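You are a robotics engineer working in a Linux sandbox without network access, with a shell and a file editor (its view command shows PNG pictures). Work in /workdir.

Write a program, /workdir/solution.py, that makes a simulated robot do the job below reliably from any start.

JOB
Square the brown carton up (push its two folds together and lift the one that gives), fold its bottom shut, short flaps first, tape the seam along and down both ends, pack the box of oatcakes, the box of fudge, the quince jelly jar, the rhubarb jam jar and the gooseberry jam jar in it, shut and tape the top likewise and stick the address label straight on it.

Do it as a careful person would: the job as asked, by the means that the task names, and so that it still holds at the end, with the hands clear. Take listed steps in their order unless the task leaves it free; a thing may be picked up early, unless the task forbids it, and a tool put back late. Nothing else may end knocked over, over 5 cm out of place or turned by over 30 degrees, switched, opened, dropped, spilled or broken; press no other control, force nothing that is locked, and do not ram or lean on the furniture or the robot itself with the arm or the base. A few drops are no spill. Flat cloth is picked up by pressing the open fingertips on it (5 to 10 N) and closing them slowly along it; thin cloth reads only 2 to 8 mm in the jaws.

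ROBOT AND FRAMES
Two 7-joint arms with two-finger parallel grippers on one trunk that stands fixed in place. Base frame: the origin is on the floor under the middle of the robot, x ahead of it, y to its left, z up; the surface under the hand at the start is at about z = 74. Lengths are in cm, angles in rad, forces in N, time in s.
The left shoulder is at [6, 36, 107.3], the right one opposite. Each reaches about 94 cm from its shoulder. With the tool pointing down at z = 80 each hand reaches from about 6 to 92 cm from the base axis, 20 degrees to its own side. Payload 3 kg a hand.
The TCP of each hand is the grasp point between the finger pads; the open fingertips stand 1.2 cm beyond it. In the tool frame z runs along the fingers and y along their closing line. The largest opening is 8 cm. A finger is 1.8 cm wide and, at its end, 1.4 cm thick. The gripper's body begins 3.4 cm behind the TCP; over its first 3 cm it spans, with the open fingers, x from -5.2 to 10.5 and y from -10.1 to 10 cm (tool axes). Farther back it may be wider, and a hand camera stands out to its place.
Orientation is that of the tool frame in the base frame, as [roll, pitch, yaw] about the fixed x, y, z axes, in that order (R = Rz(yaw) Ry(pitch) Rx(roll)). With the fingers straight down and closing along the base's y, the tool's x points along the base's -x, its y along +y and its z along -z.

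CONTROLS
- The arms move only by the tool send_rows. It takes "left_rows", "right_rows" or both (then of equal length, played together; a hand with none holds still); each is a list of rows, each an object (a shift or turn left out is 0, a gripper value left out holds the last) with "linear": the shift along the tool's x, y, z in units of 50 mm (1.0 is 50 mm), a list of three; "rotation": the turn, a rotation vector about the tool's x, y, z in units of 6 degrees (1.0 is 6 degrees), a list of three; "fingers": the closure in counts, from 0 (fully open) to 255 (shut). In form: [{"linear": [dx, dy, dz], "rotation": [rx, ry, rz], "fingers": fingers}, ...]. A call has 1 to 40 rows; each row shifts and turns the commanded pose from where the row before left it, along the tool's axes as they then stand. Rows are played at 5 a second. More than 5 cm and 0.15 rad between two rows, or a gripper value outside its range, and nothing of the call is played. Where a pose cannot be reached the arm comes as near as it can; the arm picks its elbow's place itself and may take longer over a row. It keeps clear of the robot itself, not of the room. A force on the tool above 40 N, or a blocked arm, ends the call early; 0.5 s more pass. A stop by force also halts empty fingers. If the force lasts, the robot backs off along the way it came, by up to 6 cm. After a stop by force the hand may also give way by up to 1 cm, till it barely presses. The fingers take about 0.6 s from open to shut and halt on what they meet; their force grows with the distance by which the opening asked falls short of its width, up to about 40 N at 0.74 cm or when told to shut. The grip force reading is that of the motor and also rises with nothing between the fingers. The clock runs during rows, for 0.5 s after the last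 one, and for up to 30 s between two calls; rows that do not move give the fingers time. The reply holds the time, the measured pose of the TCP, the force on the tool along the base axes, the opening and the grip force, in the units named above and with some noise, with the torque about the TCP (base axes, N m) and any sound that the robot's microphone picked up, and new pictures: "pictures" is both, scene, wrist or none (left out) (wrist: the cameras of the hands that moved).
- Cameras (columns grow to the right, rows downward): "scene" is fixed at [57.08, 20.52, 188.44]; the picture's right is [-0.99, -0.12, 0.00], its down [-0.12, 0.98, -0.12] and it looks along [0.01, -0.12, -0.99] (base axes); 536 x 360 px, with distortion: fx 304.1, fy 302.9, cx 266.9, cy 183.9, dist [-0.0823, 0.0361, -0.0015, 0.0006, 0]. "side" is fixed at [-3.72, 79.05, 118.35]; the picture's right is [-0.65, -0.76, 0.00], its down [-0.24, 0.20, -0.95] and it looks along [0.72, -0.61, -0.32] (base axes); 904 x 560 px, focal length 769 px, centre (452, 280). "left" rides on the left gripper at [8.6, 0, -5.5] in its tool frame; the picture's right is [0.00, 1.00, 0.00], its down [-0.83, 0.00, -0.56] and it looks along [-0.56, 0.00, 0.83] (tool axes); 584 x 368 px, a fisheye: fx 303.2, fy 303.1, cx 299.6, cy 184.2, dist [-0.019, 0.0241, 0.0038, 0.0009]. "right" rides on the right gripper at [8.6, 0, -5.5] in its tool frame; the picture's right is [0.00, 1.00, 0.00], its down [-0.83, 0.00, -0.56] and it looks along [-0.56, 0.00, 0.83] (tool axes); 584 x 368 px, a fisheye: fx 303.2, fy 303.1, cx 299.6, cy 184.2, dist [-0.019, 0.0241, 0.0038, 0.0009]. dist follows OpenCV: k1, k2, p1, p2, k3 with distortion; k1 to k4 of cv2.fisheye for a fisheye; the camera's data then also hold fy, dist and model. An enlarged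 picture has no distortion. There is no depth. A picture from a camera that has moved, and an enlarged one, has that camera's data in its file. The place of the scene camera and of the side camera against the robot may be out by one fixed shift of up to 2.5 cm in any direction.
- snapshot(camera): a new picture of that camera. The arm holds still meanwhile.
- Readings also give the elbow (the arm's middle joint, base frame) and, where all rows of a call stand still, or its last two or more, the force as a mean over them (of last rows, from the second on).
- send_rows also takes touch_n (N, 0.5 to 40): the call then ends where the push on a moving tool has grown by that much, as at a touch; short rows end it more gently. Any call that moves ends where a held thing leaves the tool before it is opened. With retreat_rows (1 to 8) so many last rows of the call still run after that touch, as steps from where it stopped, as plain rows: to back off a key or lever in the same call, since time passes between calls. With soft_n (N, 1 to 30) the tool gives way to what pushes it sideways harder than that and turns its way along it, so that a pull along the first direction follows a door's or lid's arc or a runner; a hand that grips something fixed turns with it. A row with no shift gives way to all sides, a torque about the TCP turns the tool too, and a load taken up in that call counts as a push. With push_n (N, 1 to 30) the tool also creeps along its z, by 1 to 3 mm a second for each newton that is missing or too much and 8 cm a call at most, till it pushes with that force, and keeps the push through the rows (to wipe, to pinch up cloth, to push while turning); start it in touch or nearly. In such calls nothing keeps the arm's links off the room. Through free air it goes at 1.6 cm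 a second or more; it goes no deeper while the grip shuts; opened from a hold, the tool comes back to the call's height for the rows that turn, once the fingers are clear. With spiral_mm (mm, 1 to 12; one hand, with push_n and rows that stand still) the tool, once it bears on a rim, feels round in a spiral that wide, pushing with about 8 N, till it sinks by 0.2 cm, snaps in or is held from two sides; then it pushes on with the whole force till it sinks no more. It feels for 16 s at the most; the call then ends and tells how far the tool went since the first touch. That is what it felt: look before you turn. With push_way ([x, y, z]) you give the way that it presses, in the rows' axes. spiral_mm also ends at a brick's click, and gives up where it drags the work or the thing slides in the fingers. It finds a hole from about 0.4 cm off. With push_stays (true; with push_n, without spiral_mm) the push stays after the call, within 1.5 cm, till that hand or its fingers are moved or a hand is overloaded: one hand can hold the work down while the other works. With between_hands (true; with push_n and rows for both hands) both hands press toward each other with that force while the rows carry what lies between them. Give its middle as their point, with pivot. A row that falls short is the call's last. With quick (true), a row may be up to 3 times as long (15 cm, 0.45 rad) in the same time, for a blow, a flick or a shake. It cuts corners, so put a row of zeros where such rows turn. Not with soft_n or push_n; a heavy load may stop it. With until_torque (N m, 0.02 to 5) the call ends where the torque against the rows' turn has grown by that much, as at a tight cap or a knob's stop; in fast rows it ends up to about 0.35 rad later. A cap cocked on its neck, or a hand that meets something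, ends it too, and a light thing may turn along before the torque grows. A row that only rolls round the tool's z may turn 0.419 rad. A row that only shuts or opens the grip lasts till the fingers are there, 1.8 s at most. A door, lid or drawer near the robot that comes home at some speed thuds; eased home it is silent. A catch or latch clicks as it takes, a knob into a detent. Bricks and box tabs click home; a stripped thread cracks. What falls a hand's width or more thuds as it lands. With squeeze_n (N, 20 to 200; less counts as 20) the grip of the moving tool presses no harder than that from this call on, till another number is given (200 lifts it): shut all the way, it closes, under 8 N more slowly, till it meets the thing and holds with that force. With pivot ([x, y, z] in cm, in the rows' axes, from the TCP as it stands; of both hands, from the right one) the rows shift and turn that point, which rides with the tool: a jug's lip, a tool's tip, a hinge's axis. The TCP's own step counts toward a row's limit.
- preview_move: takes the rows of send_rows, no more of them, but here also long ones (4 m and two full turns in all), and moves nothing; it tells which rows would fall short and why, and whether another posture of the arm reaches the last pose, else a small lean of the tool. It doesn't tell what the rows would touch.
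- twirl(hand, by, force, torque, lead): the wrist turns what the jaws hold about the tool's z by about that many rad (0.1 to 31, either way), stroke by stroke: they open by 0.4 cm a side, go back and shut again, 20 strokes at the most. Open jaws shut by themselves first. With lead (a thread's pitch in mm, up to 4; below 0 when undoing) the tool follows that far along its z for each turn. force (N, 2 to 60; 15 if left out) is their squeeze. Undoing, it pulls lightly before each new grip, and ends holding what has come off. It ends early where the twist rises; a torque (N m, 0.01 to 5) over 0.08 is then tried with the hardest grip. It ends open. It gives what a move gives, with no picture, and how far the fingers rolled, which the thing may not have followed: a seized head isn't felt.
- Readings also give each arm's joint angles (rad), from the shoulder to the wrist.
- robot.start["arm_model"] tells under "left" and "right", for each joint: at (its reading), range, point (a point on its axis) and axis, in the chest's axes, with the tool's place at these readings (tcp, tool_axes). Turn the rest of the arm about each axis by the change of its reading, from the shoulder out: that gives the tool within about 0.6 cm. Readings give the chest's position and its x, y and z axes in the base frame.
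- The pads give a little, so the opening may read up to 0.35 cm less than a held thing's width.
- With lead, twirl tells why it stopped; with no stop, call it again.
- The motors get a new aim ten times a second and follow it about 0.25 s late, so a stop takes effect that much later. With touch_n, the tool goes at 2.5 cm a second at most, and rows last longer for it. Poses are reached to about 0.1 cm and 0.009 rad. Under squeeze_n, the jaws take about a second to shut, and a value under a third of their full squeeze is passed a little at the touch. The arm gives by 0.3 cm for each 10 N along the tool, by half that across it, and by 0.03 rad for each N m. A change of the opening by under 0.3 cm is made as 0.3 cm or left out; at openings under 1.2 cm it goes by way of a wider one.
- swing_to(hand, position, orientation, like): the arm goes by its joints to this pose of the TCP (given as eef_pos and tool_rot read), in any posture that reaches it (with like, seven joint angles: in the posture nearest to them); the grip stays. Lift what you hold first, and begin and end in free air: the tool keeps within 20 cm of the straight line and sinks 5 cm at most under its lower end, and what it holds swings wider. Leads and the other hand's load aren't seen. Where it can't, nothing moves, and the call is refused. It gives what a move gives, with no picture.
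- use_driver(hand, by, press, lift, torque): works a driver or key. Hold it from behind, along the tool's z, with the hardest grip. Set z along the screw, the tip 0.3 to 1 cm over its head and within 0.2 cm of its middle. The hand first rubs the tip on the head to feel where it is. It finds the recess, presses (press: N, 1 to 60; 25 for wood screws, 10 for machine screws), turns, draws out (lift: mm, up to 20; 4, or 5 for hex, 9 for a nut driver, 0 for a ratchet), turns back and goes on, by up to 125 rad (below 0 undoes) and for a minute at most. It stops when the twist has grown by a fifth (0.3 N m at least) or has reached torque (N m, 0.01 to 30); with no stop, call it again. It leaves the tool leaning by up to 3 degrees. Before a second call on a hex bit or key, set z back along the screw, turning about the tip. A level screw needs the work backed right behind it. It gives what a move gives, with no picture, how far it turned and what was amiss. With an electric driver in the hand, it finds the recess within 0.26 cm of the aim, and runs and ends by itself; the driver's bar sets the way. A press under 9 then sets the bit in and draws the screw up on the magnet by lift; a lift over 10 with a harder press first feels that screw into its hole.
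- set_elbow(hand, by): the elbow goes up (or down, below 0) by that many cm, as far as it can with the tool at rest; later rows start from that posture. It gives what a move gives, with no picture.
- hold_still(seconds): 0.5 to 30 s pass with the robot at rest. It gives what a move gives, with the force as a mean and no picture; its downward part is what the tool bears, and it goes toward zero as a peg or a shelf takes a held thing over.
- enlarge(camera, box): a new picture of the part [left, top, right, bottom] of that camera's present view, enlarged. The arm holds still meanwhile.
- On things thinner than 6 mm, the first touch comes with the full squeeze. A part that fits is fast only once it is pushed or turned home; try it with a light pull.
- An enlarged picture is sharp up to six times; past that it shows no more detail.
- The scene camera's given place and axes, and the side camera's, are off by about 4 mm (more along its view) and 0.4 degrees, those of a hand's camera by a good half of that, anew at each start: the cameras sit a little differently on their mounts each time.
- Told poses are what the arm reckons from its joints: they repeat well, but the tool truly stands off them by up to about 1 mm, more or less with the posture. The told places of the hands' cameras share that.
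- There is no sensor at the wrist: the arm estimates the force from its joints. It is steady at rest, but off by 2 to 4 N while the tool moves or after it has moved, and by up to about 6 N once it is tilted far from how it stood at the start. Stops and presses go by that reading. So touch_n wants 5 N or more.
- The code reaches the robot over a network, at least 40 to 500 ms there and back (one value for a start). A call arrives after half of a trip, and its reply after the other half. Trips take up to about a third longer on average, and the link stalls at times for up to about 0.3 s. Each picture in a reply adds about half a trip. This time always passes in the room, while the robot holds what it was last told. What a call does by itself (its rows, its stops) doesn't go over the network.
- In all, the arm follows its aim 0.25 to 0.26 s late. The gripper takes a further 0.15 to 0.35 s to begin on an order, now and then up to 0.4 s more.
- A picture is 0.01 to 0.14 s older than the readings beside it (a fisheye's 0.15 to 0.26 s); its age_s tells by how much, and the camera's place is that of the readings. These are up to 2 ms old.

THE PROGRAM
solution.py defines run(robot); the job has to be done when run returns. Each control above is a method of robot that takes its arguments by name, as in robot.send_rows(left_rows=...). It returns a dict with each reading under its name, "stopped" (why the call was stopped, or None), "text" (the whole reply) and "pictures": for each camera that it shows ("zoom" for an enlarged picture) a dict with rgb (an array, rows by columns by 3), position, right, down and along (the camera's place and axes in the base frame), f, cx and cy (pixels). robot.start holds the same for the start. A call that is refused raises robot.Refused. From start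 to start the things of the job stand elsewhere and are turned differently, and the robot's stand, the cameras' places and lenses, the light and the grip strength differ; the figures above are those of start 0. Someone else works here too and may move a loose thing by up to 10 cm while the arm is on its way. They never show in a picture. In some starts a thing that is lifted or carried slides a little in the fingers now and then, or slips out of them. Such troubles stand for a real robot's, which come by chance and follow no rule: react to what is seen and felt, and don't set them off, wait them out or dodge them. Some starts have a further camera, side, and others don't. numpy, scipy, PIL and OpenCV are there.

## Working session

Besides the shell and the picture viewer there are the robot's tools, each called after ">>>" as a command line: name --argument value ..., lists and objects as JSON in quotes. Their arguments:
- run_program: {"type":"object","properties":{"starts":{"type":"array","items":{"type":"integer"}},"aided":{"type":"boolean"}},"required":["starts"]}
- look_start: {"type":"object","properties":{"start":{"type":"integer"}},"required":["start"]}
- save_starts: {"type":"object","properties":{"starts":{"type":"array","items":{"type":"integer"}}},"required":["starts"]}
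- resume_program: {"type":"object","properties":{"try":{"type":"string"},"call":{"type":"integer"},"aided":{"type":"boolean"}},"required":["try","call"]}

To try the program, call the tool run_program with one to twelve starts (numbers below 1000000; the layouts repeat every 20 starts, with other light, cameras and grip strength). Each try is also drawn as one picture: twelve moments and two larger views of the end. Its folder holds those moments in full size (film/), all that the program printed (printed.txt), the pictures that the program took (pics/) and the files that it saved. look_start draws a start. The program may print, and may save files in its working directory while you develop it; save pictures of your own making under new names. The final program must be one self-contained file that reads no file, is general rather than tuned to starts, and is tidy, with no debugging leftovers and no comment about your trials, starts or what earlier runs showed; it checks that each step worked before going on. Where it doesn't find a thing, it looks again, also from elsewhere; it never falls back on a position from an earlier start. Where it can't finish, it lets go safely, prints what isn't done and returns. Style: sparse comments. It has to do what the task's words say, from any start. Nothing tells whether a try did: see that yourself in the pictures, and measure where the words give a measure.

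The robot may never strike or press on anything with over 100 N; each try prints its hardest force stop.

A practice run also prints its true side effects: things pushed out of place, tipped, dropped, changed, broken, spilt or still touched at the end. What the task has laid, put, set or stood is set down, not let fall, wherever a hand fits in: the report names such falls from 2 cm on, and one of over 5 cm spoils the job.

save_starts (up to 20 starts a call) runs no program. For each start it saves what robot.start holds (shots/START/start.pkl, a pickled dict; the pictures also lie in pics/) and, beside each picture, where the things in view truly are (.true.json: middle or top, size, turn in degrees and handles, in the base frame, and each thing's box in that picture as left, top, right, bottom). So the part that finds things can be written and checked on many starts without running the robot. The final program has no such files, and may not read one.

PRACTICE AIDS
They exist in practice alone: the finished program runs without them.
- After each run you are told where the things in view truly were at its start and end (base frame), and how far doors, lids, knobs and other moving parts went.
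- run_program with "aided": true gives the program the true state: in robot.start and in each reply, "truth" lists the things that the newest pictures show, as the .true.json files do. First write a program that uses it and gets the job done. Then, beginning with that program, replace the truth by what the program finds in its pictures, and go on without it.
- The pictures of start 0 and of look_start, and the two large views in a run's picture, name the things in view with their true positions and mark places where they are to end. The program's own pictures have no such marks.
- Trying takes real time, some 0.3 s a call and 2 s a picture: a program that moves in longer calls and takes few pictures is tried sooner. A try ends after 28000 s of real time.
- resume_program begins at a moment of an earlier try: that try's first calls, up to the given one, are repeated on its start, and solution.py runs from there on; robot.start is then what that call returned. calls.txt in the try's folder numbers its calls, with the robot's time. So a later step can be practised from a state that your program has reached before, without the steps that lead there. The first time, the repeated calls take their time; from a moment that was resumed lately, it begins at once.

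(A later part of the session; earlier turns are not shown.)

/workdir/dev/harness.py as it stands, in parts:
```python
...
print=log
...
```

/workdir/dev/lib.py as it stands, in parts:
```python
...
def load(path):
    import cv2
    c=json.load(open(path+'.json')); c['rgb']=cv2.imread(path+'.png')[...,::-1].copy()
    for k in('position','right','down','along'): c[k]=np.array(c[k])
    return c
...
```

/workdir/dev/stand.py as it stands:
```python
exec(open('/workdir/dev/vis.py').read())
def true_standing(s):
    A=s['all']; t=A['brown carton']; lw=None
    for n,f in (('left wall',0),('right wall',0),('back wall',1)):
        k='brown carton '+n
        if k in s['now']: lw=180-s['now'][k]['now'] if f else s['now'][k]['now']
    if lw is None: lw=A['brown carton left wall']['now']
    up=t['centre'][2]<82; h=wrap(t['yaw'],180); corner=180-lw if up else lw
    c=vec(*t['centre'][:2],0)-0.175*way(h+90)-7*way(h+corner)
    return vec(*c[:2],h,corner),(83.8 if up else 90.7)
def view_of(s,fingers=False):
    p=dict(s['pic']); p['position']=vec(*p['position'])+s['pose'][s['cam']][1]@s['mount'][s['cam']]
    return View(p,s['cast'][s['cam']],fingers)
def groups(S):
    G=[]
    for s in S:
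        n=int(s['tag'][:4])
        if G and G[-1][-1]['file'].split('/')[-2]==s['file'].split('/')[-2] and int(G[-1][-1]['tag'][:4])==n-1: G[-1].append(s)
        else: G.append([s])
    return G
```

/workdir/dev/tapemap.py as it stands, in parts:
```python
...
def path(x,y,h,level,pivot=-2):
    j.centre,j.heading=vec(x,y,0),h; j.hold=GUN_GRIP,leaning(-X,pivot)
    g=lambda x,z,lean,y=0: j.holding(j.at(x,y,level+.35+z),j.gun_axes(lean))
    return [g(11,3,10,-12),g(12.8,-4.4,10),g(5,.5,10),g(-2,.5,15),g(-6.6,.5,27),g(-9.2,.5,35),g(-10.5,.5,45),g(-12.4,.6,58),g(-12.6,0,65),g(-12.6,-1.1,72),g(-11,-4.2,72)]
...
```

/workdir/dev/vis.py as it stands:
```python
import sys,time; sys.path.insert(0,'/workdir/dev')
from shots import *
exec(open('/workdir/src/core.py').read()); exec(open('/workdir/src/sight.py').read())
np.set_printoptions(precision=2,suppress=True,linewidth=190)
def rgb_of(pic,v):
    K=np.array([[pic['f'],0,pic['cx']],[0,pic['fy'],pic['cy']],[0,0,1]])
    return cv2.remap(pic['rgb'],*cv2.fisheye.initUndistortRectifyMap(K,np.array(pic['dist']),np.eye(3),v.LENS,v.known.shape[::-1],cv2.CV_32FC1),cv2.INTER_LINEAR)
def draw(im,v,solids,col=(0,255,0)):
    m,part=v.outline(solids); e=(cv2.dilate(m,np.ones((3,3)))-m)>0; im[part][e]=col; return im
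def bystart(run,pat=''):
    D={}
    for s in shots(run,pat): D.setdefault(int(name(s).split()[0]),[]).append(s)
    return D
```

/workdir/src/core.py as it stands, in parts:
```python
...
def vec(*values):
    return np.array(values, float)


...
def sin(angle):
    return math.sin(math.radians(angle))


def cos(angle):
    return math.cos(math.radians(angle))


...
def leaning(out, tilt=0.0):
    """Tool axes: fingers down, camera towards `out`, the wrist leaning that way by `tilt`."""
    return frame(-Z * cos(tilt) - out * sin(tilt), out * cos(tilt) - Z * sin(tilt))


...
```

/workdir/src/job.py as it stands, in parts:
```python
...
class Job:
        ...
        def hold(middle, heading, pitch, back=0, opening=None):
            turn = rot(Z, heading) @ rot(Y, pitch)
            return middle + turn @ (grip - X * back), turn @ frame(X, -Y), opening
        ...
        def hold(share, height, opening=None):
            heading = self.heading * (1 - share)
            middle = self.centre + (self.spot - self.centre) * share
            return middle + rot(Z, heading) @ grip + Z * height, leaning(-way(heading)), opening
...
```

View /tmp/m.png

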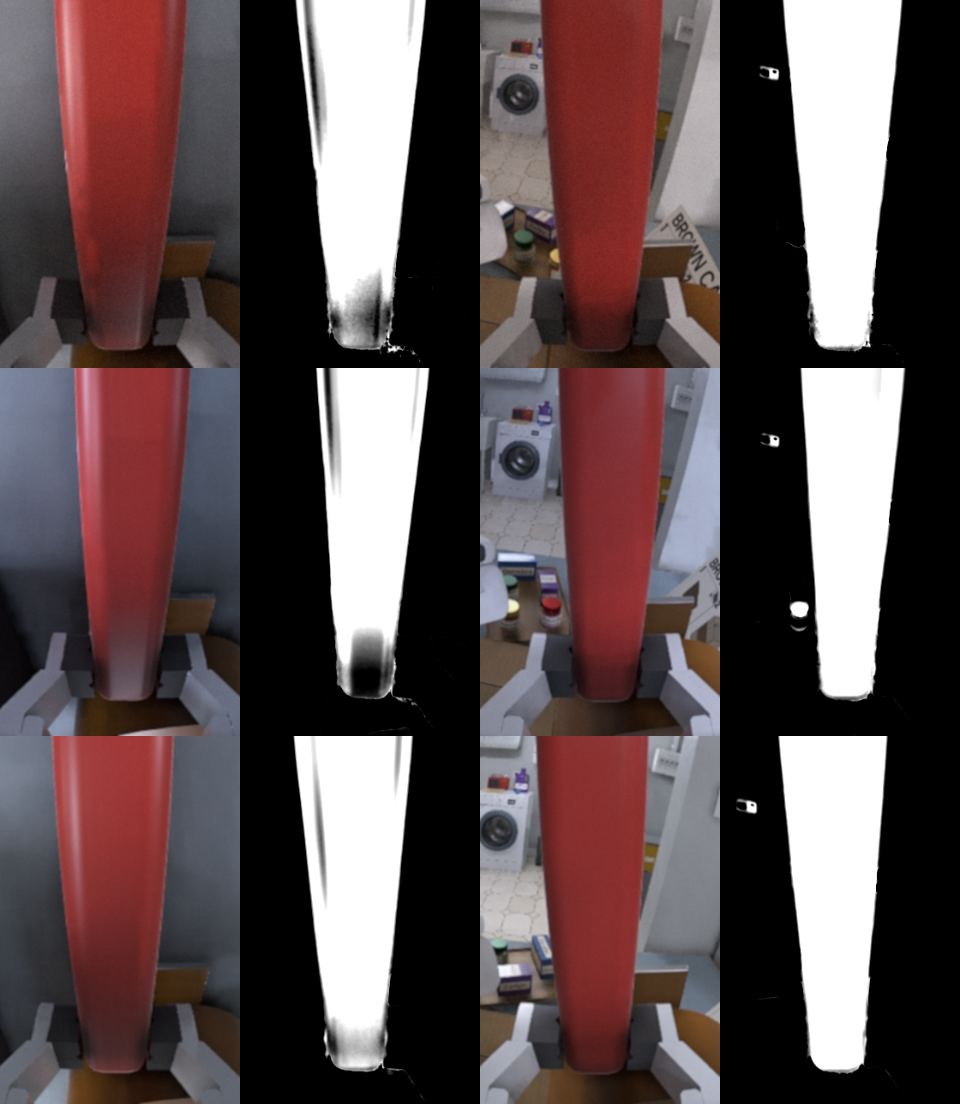

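```bash
cd /workdir; awk '/^def handle_in_grip/{f=1} f&&/^def |^class /&&!/handle_in_grip/{exit} f' src/sight.py; cat > dev/hold.py <<'EOF'
exec(open('/workdir/dev/stand.py').read())
import glob
def pairs():
    if os.path.exists('/tmp/pairs.pkl'): return pickle.load(open('/tmp/pairs.pkl','rb'))
    P=[]
    for d in sorted(glob.glob('/workdir/runs/069*')+glob.glob('/workdir/runs/074*')+glob.glob('/workdir/runs/07[7-9]*')+glob.glob('/workdir/runs/08*')):
        ref=None; n=0
        for f in sorted(glob.glob(d+'/shot_*')):
            if 'take_gun' in f or 'see_hold' in f:
                s=pickle.load(open(f,'rb')); s['file']=f
                if 'take_gun' in f: ref=s
                elif 'red tape gun' in s['now'] and n<5: P.append((ref,s)); n+=1
    pickle.dump(P,open('/tmp/pairs.pkl','wb')); return P
def V(s): return view_of(dict(s,pic=dict(s['pic'],rgb=cv2.imdecode(s['pic']['rgb'],1))),True)
def true_hold(s):
    t=s['now'].get('red tape gun') or s['all']['red tape gun']; p,R=s['pose']['right']
    c=R.T@(vec(*t['centre'])-p); h=R.T@(vec(*t['handles'][0])-p); return c,math.degrees(math.atan2(c[2]-h[2],h[0]-c[0]))
def evaluate(fn,show=True):
    E=[]
    for ref,s in pairs():
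        e0,p0=fn(V(ref),*ref['pose']['right']); e1,p1=fn(V(s),*s['pose']['right'])
        (c0,t0),(c1,t1)=true_hold(ref),true_hold(s)
        hand=leaning(-X,p1-p0); slide=leaning(-X)@e0-hand@e1
        ts=leaning(-X,t0)@c0-leaning(-X,t1)@c1
        E.append((s['file'].split('/')[-2][:11],p1-p0,t1-t0,t0,*slide[[0,2]],*ts[[0,2]],*e0[[0,2]],*e1[[0,2]]))
    A=np.array([e[1:] for e in E])
    print(len(A),'pivot err',np.round(np.percentile(A[:,0]-A[:,1],[0,10,50,90,100]),1),'true pivot',np.round(np.percentile(A[:,1],[0,10,50,90,100]),1),'ref',np.round(np.percentile(A[:,2],[0,10,50,90,100]),1))
    print('slide x err',np.round(np.percentile(A[:,3]-A[:,5],[0,10,50,90,100]),2),'z err',np.round(np.percentile(A[:,4]-A[:,6],[0,10,50,90,100]),2))
    print('true slide x',np.round(np.percentile(A[:,5],[0,10,50,90,100]),2),'z',np.round(np.percentile(A[:,6],[0,10,50,90,100]),2))
    return E,A
if __name__=='__main__': evaluate(handle_in_grip)
EOF
python3 dev/hold.py
```

```text
def handle_in_grip(view, position, axes):
    """The front end of the gun's handle in the tool frame, and its pivot about the pads, from how wide it looks."""
    eye, (_, down, along) = (view.eye - position) @ axes, view.axes @ axes
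    focal, (column, middle) = view.LENS[0, 0], view.LENS[:2, 2].astype(int)

    def ray(row):
        return along + down * (row - middle) / focal
    red = cv2.morphologyEx(((view.green < -0.1) & (view.warm > 0.3)).astype(np.uint8), cv2.MORPH_OPEN, np.ones((5, 5)))
    parts = cv2.connectedComponents(red)[1]
    handle = parts == 1 + np.bincount(parts[200:290, column - 15:column + 30].ravel(), minlength=2)[1:].argmax()
    points = [eye + ray(row) * 2.1 * focal / handle[row].sum() for row in range(150, 300, 4) if handle[row].sum() > 30]
    if len(points) < 15:
        raise Trouble("the tape gun is not in the fingers as it should be")
    dx, dz, x, z = cv2.fitLine(np.float32(points)[:, ::2].copy(), cv2.DIST_L1, 0, 0.01, 0.01).ravel()
    normal = vec(-dz, 0, dx) * np.sign(dx)
    centre = int(np.nonzero(handle[200:290])[1].mean())
    last = ray(290 + np.argmax(np.r_[view.green[290:, centre - 10:centre + 10].mean(1), 0] > -0.04))
    end = eye + last * ((vec(x, 0, z) - eye) @ normal - 0.5) / (last @ normal)
    return end * (1, 0, 1), math.degrees(math.asin(normal[0]))


LABEL, LABEL_HEIGHT = block((-5.7, -3.8, 0), (5.7, 3.8, 0)), 81.5


89 pivot err [-3.1 -1.3  0.7  2.5  4.5] true pivot [-8.6 -3.2 -2.7 -1.9 -0.5] ref [-0.3 -0.2 -0.   0.2  0.4]
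slide x err [-1.29 -0.87 -0.34  0.1   0.7 ] z err [-0.45 -0.02  0.19  0.38  0.56]
true slide x [-1.12 -0.17 -0.01  0.06  0.11] z [-0.14 -0.06 -0.    0.08  0.14]
```

```bash
cd /workdir && cat > /tmp/a.py <<'EOF'
__name__='x'
exec(open('/workdir/dev/hold.py').read())
def new(view, position, axes, rows=(50,170), thr=0.4):
    eye, (_, down, along) = (view.eye - position) @ axes, view.axes @ axes
    focal, (column, middle) = view.LENS[0, 0], view.LENS[:2, 2].astype(int)
    def ray(row):
        return along + down * (row - middle) / focal
    red = view.red()
    parts = cv2.connectedComponents(cv2.morphologyEx((red > thr).astype(np.uint8), cv2.MORPH_OPEN, np.ones((3, 3))))[1]
    handle = parts == 1 + np.bincount(parts[150:290, column - 15:column + 30].ravel(), minlength=2)[1:].argmax()
    points = np.array([eye + ray(row) * 2.1 * focal / np.ptp(np.nonzero(handle[row])) for row in range(*rows, 4) if handle[row].sum() > 30])
    pivot = np.median(np.degrees(np.arctan2(points[:, 2], points[:, 0])))
    normal = vec(-sin(pivot), 0, cos(pivot))
    centre = int(np.nonzero(handle[250:290])[1].mean())
    last = ray(np.nonzero((red[:, centre - 20:centre + 20] > thr).sum(1) > 12)[0].max())
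    return (eye - last * (eye @ normal + 0.4) / (last @ normal)) * (1, 0, 1), pivot
for sign in (1,):
    E,A=evaluate(lambda v,p,a:(lambda r:(r[0],sign*r[1]))(new(v,p,a)))
for e,a in zip(E,A):
    if abs(a[0]-a[1])>1.2 or abs(a[3]-a[5])>.35 or abs(a[5])>.4: print(e[0],np.round(a,2))
EOF
python3 /tmp/a.py | head -40
```

```text
89 pivot err [ 0.4  4.4  5.7  7.7 17.3] true pivot [-8.6 -3.2 -2.7 -1.9 -0.5] ref [-0.3 -0.2 -0.   0.2  0.4]
slide x err [-3.8  -2.06  0.09  0.58  0.93] z err [-0.86 -0.33 -0.16 -0.04  0.04]
true slide x [-1.12 -0.17 -0.01  0.06  0.11] z [-0.14 -0.06 -0.    0.08  0.14]
069_start30 [ 2.28 -1.88 -0.34  0.08 -0.12  0.03  0.08 -1.56 -0.39 -1.51 -0.45]
069_start30 [ 2.73 -2.37 -0.34 -0.03 -0.15 -0.11  0.13 -1.56 -0.39 -1.62 -0.47]
069_start30 [ 2.75 -2.46 -0.04  0.21 -0.11 -0.04  0.14 -1.32 -0.41 -1.14 -0.46]
069_start30 [ 2.63 -2.58 -0.04  0.13 -0.11 -0.07  0.05 -1.32 -0.41 -1.21 -0.46]
069_start30 [ 1.51 -2.06 -0.12 -0.1  -0.08  0.03 -0.01 -1.37 -0.41 -1.48 -0.46]
069_start39 [ 2.1  -2.54 -0.25  0.07 -0.1   0.03  0.03 -1.43 -0.41 -1.38 -0.46]
069_start39 [ 2.48 -2.67 -0.25  0.16 -0.11  0.04 -0.03 -1.43 -0.41 -1.29 -0.46]
069_start39 [ 1.72 -1.77 -0.05  0.1  -0.08  0.03  0.03 -1.34 -0.4  -1.25 -0.44]
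069_start39 [ 1.87 -2.38 -0.25  0.04 -0.08  0.02 -0.03 -1.26 -0.42 -1.23 -0.46]
069_start41 [ 4.44 -2.13 -0.02  0.62 -0.11  0.04  0.12 -1.28 -0.41 -0.7  -0.46]
069_start41 [ 4.3  -2.78 -0.02  0.69 -0.09  0.08  0.06 -1.28 -0.41 -0.63 -0.45]
069_start41 [ 4.56 -2.62 -0.21  0.63 -0.16  0.05  0.06 -1.65 -0.42 -1.06 -0.5 ]
069_start41 [ 3.85 -1.79 -0.21  0.57 -0.14  0.04  0.06 -1.65 -0.42 -1.12 -0.49]
069_start42 [ 2.73 -2.68 -0.02  0.27 -0.14  0.06  0.07 -1.69 -0.37 -1.45 -0.45]
069_start42 [ 2.49 -2.91 -0.02  0.07 -0.14 -0.04  0.02 -1.69 -0.37 -1.64 -0.45]
069_start42 [ 2.44 -2.36 -0.19  0.14 -0.15  0.11  0.02 -1.81 -0.38 -1.69 -0.45]
069_start42 [ 2.39 -2.72 -0.19 -0.01 -0.15  0.06  0.05 -1.81 -0.38 -1.84 -0.45]
069_start45 [ 4.12 -2.79  0.11 -1.99 -0.11  0.07 -0.01  0.81 -0.43 -1.21 -0.45]
069_start45 [ 5.09 -2.88  0.11 -2.07 -0.16 -0.12  0.03  0.81 -0.43 -1.3  -0.47]
069_start45 [ 3.93 -2.31 -0.11 -2.11 -0.12  0.05 -0.03  0.78 -0.42 -1.36 -0.45]
069_start45 [ 4.35 -2.68 -0.11 -2.06 -0.14 -0.01  0.05  0.78 -0.42 -1.32 -0.46]
069_start45 [ 3.97 -1.9   0.3  -1.89 -0.1   0.02 -0.    0.63 -0.43 -1.3  -0.44]
069_start46 [ 5.4  -3.55  0.    0.3  -0.26  0.01 -0.01 -1.62 -0.42 -1.38 -0.55]
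069_start46 [ 5.54 -3.73  0.   -0.2  -0.37 -0.72 -0.02 -1.62 -0.42 -1.89 -0.61]
069_start46 [ 5.34 -4.15  0.18  0.43 -0.22  0.1  -0.05 -1.59 -0.42 -1.21 -0.53]
069_start46 [ 4.39 -3.22  0.18  0.28 -0.2  -0.05  0.01 -1.59 -0.42 -1.35 -0.52]
069_start46 [ 3.96 -2.09  0.15  0.35 -0.12 -0.07 -0.04 -1.22 -0.4  -0.9  -0.47]
069_start47 [ 2.45 -2.43 -0.   -0.02 -0.1   0.04  0.01 -1.12 -0.43 -1.16 -0.48]
069_start47 [ 3.14 -3.2  -0.   -0.05 -0.13 -0.   -0.04 -1.12 -0.43 -1.21 -0.5 ]
069_start48 [ 3.98 -2.88 -0.11  0.59 -0.28  0.01  0.12 -2.41 -0.29 -1.85 -0.44]
069_start48 [ 4.44 -2.93 -0.11  0.78 -0.29 -0.11  0.14 -2.41 -0.29 -1.66 -0.45]
069_start48 [ 3.53 -1.91 -0.33  0.78 -0.3  -0.05  0.13 -2.73 -0.21 -1.98 -0.38]
069_start48 [ 3.22 -1.56 -0.33  0.82 -0.27 -0.11  0.11 -2.73 -0.21 -1.93 -0.37]
069_start48 [ 1.49 -1.11 -0.33  0.14 -0.14 -0.08  0.01 -2.73 -0.21 -2.6  -0.29]
074_start52 [ 2.32 -3.23  0.02 -0.05 -0.22  0.07  0.03 -2.76 -0.24 -2.83 -0.35]
074_start52 [ 2.56 -2.95  0.02 -0.06 -0.25 -0.01  0.05 -2.76 -0.24 -2.84 -0.36]
074_start52 [ 2.63 -2.9   0.02  0.12 -0.25  0.03  0.03 -2.76 -0.24 -2.66 -0.36]
```

```bash
cd /workdir; ls; wc -l src/*.py
```

```text
dev
pics
runs
shots
solution.py
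src
start0
  246 src/core.py
 1030 src/job.py
  413 src/sight.py
 1689 total
```

```bash
cd /workdir; cat src/core.py
```

```text
"""Erect, tape, pack, close and label a carton with two arms. Lengths in cm, angles in degrees."""
import math
from collections import Counter
from contextlib import suppress
from itertools import product

import cv2
import numpy as np
from scipy.spatial.transform import Rotation

X, Y, Z = np.eye(3)
SIDE = {"left": 1, "right": -1}
TABLE = 74.0
OPEN, SHUT = 8.0, 0.0
WRIST, REACH = 21.0, 78.8  # from the wrist to the TCP, and at most to the shoulder
DESCENT = 2.2  # per row at most, which keeps an unforeseen contact mild


class Trouble(Exception):
    """A step did not work."""


class Astray(Trouble):
    """A hand did not get where it was sent."""


def vec(*values):
    return np.array(values, float)


def unit(v):
    return np.asarray(v, float) / np.linalg.norm(v)


def sin(angle):
    return math.sin(math.radians(angle))


def cos(angle):
    return math.cos(math.radians(angle))


def way(heading):
    return vec(cos(heading), sin(heading), 0)


def heading_of(axes):
    return math.degrees(math.atan2(axes[1, 0], axes[0, 0]))


def wrap(angle, period=360):
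    return (angle + period / 2) % period - period / 2


def turned(vector):
    return Rotation.from_rotvec(vector).as_matrix()


def rotvec(matrix):
    return Rotation.from_matrix(matrix).as_rotvec()


def rot(axis, angle):
    return turned(unit(axis) * math.radians(angle))


def frame(z, x):
    z = unit(z)
    x = unit(x - z * (x @ z))
    return np.column_stack([x, np.cross(z, x), z])


def leaning(out, tilt=0.0):
    """Tool axes: fingers down, camera towards `out`, the wrist leaning that way by `tilt`."""
    return frame(-Z * cos(tilt) - out * sin(tilt), out * cos(tilt) - Z * sin(tilt))


def placed(point, axes, spot, opening=None):
    """The pose that puts `spot` (tool frame) at `point`."""
    return point - axes @ spot, axes, opening


class Chain:
    """Kinematics of one arm, used to choose postures that are far from the joint limits."""

    def __init__(self, model, chest):
        self.rest = vec(*model["at"])
        self.low, self.high = np.array(model["range"]).T
        self.points = np.array(model["point"]) + chest
        self.axes = np.array([unit(a) for a in model["axis"]])
        self.tcp = vec(*model["tcp"]) + chest
        u, _, v = np.linalg.svd(np.array(model["tool_axes"]).T)
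        self.tool = u @ v
        self.skew = [np.cross(np.eye(3), a) for a in self.axes]

    def forward(self, q):
        turn, shift = np.eye(3), np.zeros(3)
        points, axes = np.empty((7, 3)), np.empty((7, 3))
        for i, (angle, k) in enumerate(zip(q - self.rest, self.skew)):
            points[i], axes[i] = turn @ self.points[i] + shift, turn @ self.axes[i]
            turn = turn @ (np.eye(3) + math.sin(angle) * k + (1 - math.cos(angle)) * k @ k)
            shift = points[i] - turn @ self.points[i]
        return turn @ self.tcp + shift, turn @ self.tool, points, axes

    def solve(self, position, axes, q):
        middle, half = (self.low + self.high) / 2, (self.high - self.low) / 2
        for i in range(60):
            p, r, points, joints = self.forward(q)
            miss = np.r_[(position - p) / 30, rotvec(axes @ r.T)]
            jacobian = np.r_[np.cross(joints, p - points).T / 30, joints.T]
            inverse = jacobian.T @ np.linalg.inv(jacobian @ jacobian.T + 1e-3 * np.eye(6))
            change = inverse @ miss
            if i < 48:
                strain = ((q - middle) / half) ** 5
                strain[2] += 0.15 * q[2]
                change -= 0.5 * (np.eye(7) - inverse @ jacobian) @ strain
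            q = np.clip(q + change * min(1, 0.4 / (np.abs(change).max() + 1e-9)), self.low, self.high)
        return 100 * np.abs(miss).max() + (((q - middle) / half) ** 6).sum() / 6 + 0.075 * q[2] ** 2, q

    def wrist(self, position, axes):
        """From the shoulder to the wrist."""
        return position - WRIST * axes[:, 2] - self.points[1]

    def posture(self, position, axes):
        """How strained the arm is in a pose, and its elbow-up joint angles there."""
        wrist = self.wrist(position, axes)
        azimuth = math.atan2(wrist[1], wrist[0]) * np.sign(self.axes[0][2])
        seeds = [vec(azimuth, 0.2, 0, 2.2, j5, 1.0, j7) for j5, j7 in ((0, 0.5), (0, -2), (1.5, -1), (-1.5, -1))]
        return min((self.solve(position, axes, q) for q in seeds), key=lambda found: found[0])


class Arms:
    """The robot's controls in terms of poses: (position, tool axes, opening or None)."""

    def __init__(self, robot):
        self.robot = robot
        self.state = robot.start
        self.heard = Counter()
        self.chains = {h: Chain(robot.start["arm_model"][h], vec(*robot.start["chest position"])) for h in SIDE}
        self.aim = {h: self.pose(h) for h in SIDE}

    def pose(self, hand):
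        axes = Rotation.from_euler("xyz", self.state[hand + "_tool_rot"]).as_matrix()
        return vec(*self.state[hand + "_eef_pos"]), axes

    def force(self, hand):
        return vec(*self.state[hand + "_ft_force"])

    def width(self, hand):
        return self.state[hand + "_width"]

    def note(self, reply):
        self.state = reply
        for line in reply["text"].splitlines():
            if line.startswith("heard:"):
                self.heard.update(line[6:].replace(",", " ").split())
        return reply

    def astray(self, hand):
        (position, axes), (aimed, aimed_axes) = self.pose(hand), self.aim[hand]
        return np.linalg.norm(position - aimed) > 2.2 or np.linalg.norm(rotvec(axes.T @ aimed_axes)) > 0.15

    def within_reach(self, hand, pose):
        """The pose, with the wrist leant towards the shoulder if the arm is too short for it."""
        position, axes, *rest = pose
        for _ in range(3):
            arm = self.chains[hand].wrist(position, axes)
            axes = turned(unit(np.cross(arm, Z)) * np.clip((np.linalg.norm(arm) - REACH) / WRIST, 0, 0.25)) @ axes
        return position, axes, *rest

    def rows(self, paths, step, turn):
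        rows, trail = {h: [] for h in paths}, {h: [self.aim[h]] for h in paths}
        for poses in zip(*([self.within_reach(h, pose) for pose in paths[h]] for h in paths)):
            count = 1
            for hand, (position, axes, _) in zip(paths, poses):
                p, r = trail[hand][-1]
                need = max(np.linalg.norm(position - p) / step, (p - position)[2] / DESCENT, np.linalg.norm(rotvec(r.T @ axes)) / turn)
                count = max(count, math.ceil(need - 1e-6))
            for hand, (position, axes, opening) in zip(paths, poses):
                p, r = trail[hand][-1]
                shift, twist = (position - p) / count, rotvec(r.T @ axes) / count
                for _ in range(count):
                    row = {"linear": list(r.T @ shift / 5), "rotation": list(twist / math.radians(6))}
                    if opening is not None:
                        row["fingers"] = int(round(255 * (1 - min(max(opening, 0), OPEN) / OPEN)))
                    p, r = p + shift, r @ turned(twist)
                    rows[hand].append(row)
                    trail[hand].append((p, r))
        return rows, trail

    def move(self, paths, step=3.5, turn=0.14, **options):
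        """Go straight through the poses given for each hand. True if a touch ended the move."""
        rows, trail = self.rows(paths, step, turn)
        total = len(next(iter(rows.values())))
        for first in range(0, total, 40):
            reply = self.note(self.robot.send_rows(**{h + "_rows": rows[h][first:first + 40] for h in rows}, **options))
            if reply["stopped"]:
                for hand in paths:
                    self.aim[hand] = self.pose(hand)
                if "touch_n" in options and not any(w in reply["stopped"] for w in ("passed its limit", "left the tool")):
                    return True
                raise Trouble(reply["stopped"])
            for hand in paths:
                self.aim[hand] = trail[hand][min(first + 40, total)]
            if any(self.astray(hand) for hand in paths):
                self.aim.update({hand: self.pose(hand) for hand in paths})
                raise Astray("a hand did not get where it was sent")
        return False

    def go(self, hand, *poses, **options):
        return self.move({hand: poses}, **options)

    def shifted(self, hand, shift, opening=None):
        return self.aim[hand][0] + shift, self.aim[hand][1], opening

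    def grip(self, hand, opening, **options):
        self.go(hand, *[self.shifted(hand, 0, opening)] * 2, **options)
        return self.width(hand)

    def try_swing(self, hand, position, axes):
        try:
            reply = self.note(self.robot.swing_to(hand=hand, position=list(position), like=list(self.chains[hand].posture(position, axes)[1]),
                                                  orientation=list(Rotation.from_matrix(axes).as_euler("xyz"))))
        except self.robot.Refused:
            return False
        self.aim[hand] = self.pose(hand)
        if reply["stopped"]:
            raise Trouble(reply["stopped"])
        return True

    def swing(self, hand, pose):
        """A move through free air that also resets the arm's posture; by rows where the arm finds no such way."""
        position, axes = self.within_reach(hand, pose)[:2]
        for share in (0.25, 0.35, 0.5, 0.7, 1):
            if self.try_swing(hand, position, axes):
                return
            p, r = self.aim[hand]
            try:
                self.go(hand, (p + (position - p) * share, r @ turned(rotvec(r.T @ axes) * share), None))
            except Astray:
                if share == 1:
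                    raise
                # The arm is wound up against its joint limits.
                with suppress(self.robot.Refused):
                    self.note(self.robot.set_elbow(hand=hand, by=30))
                self.try_swing(hand, self.aim[hand][0] + Z * 3, self.aim[hand][1])
```

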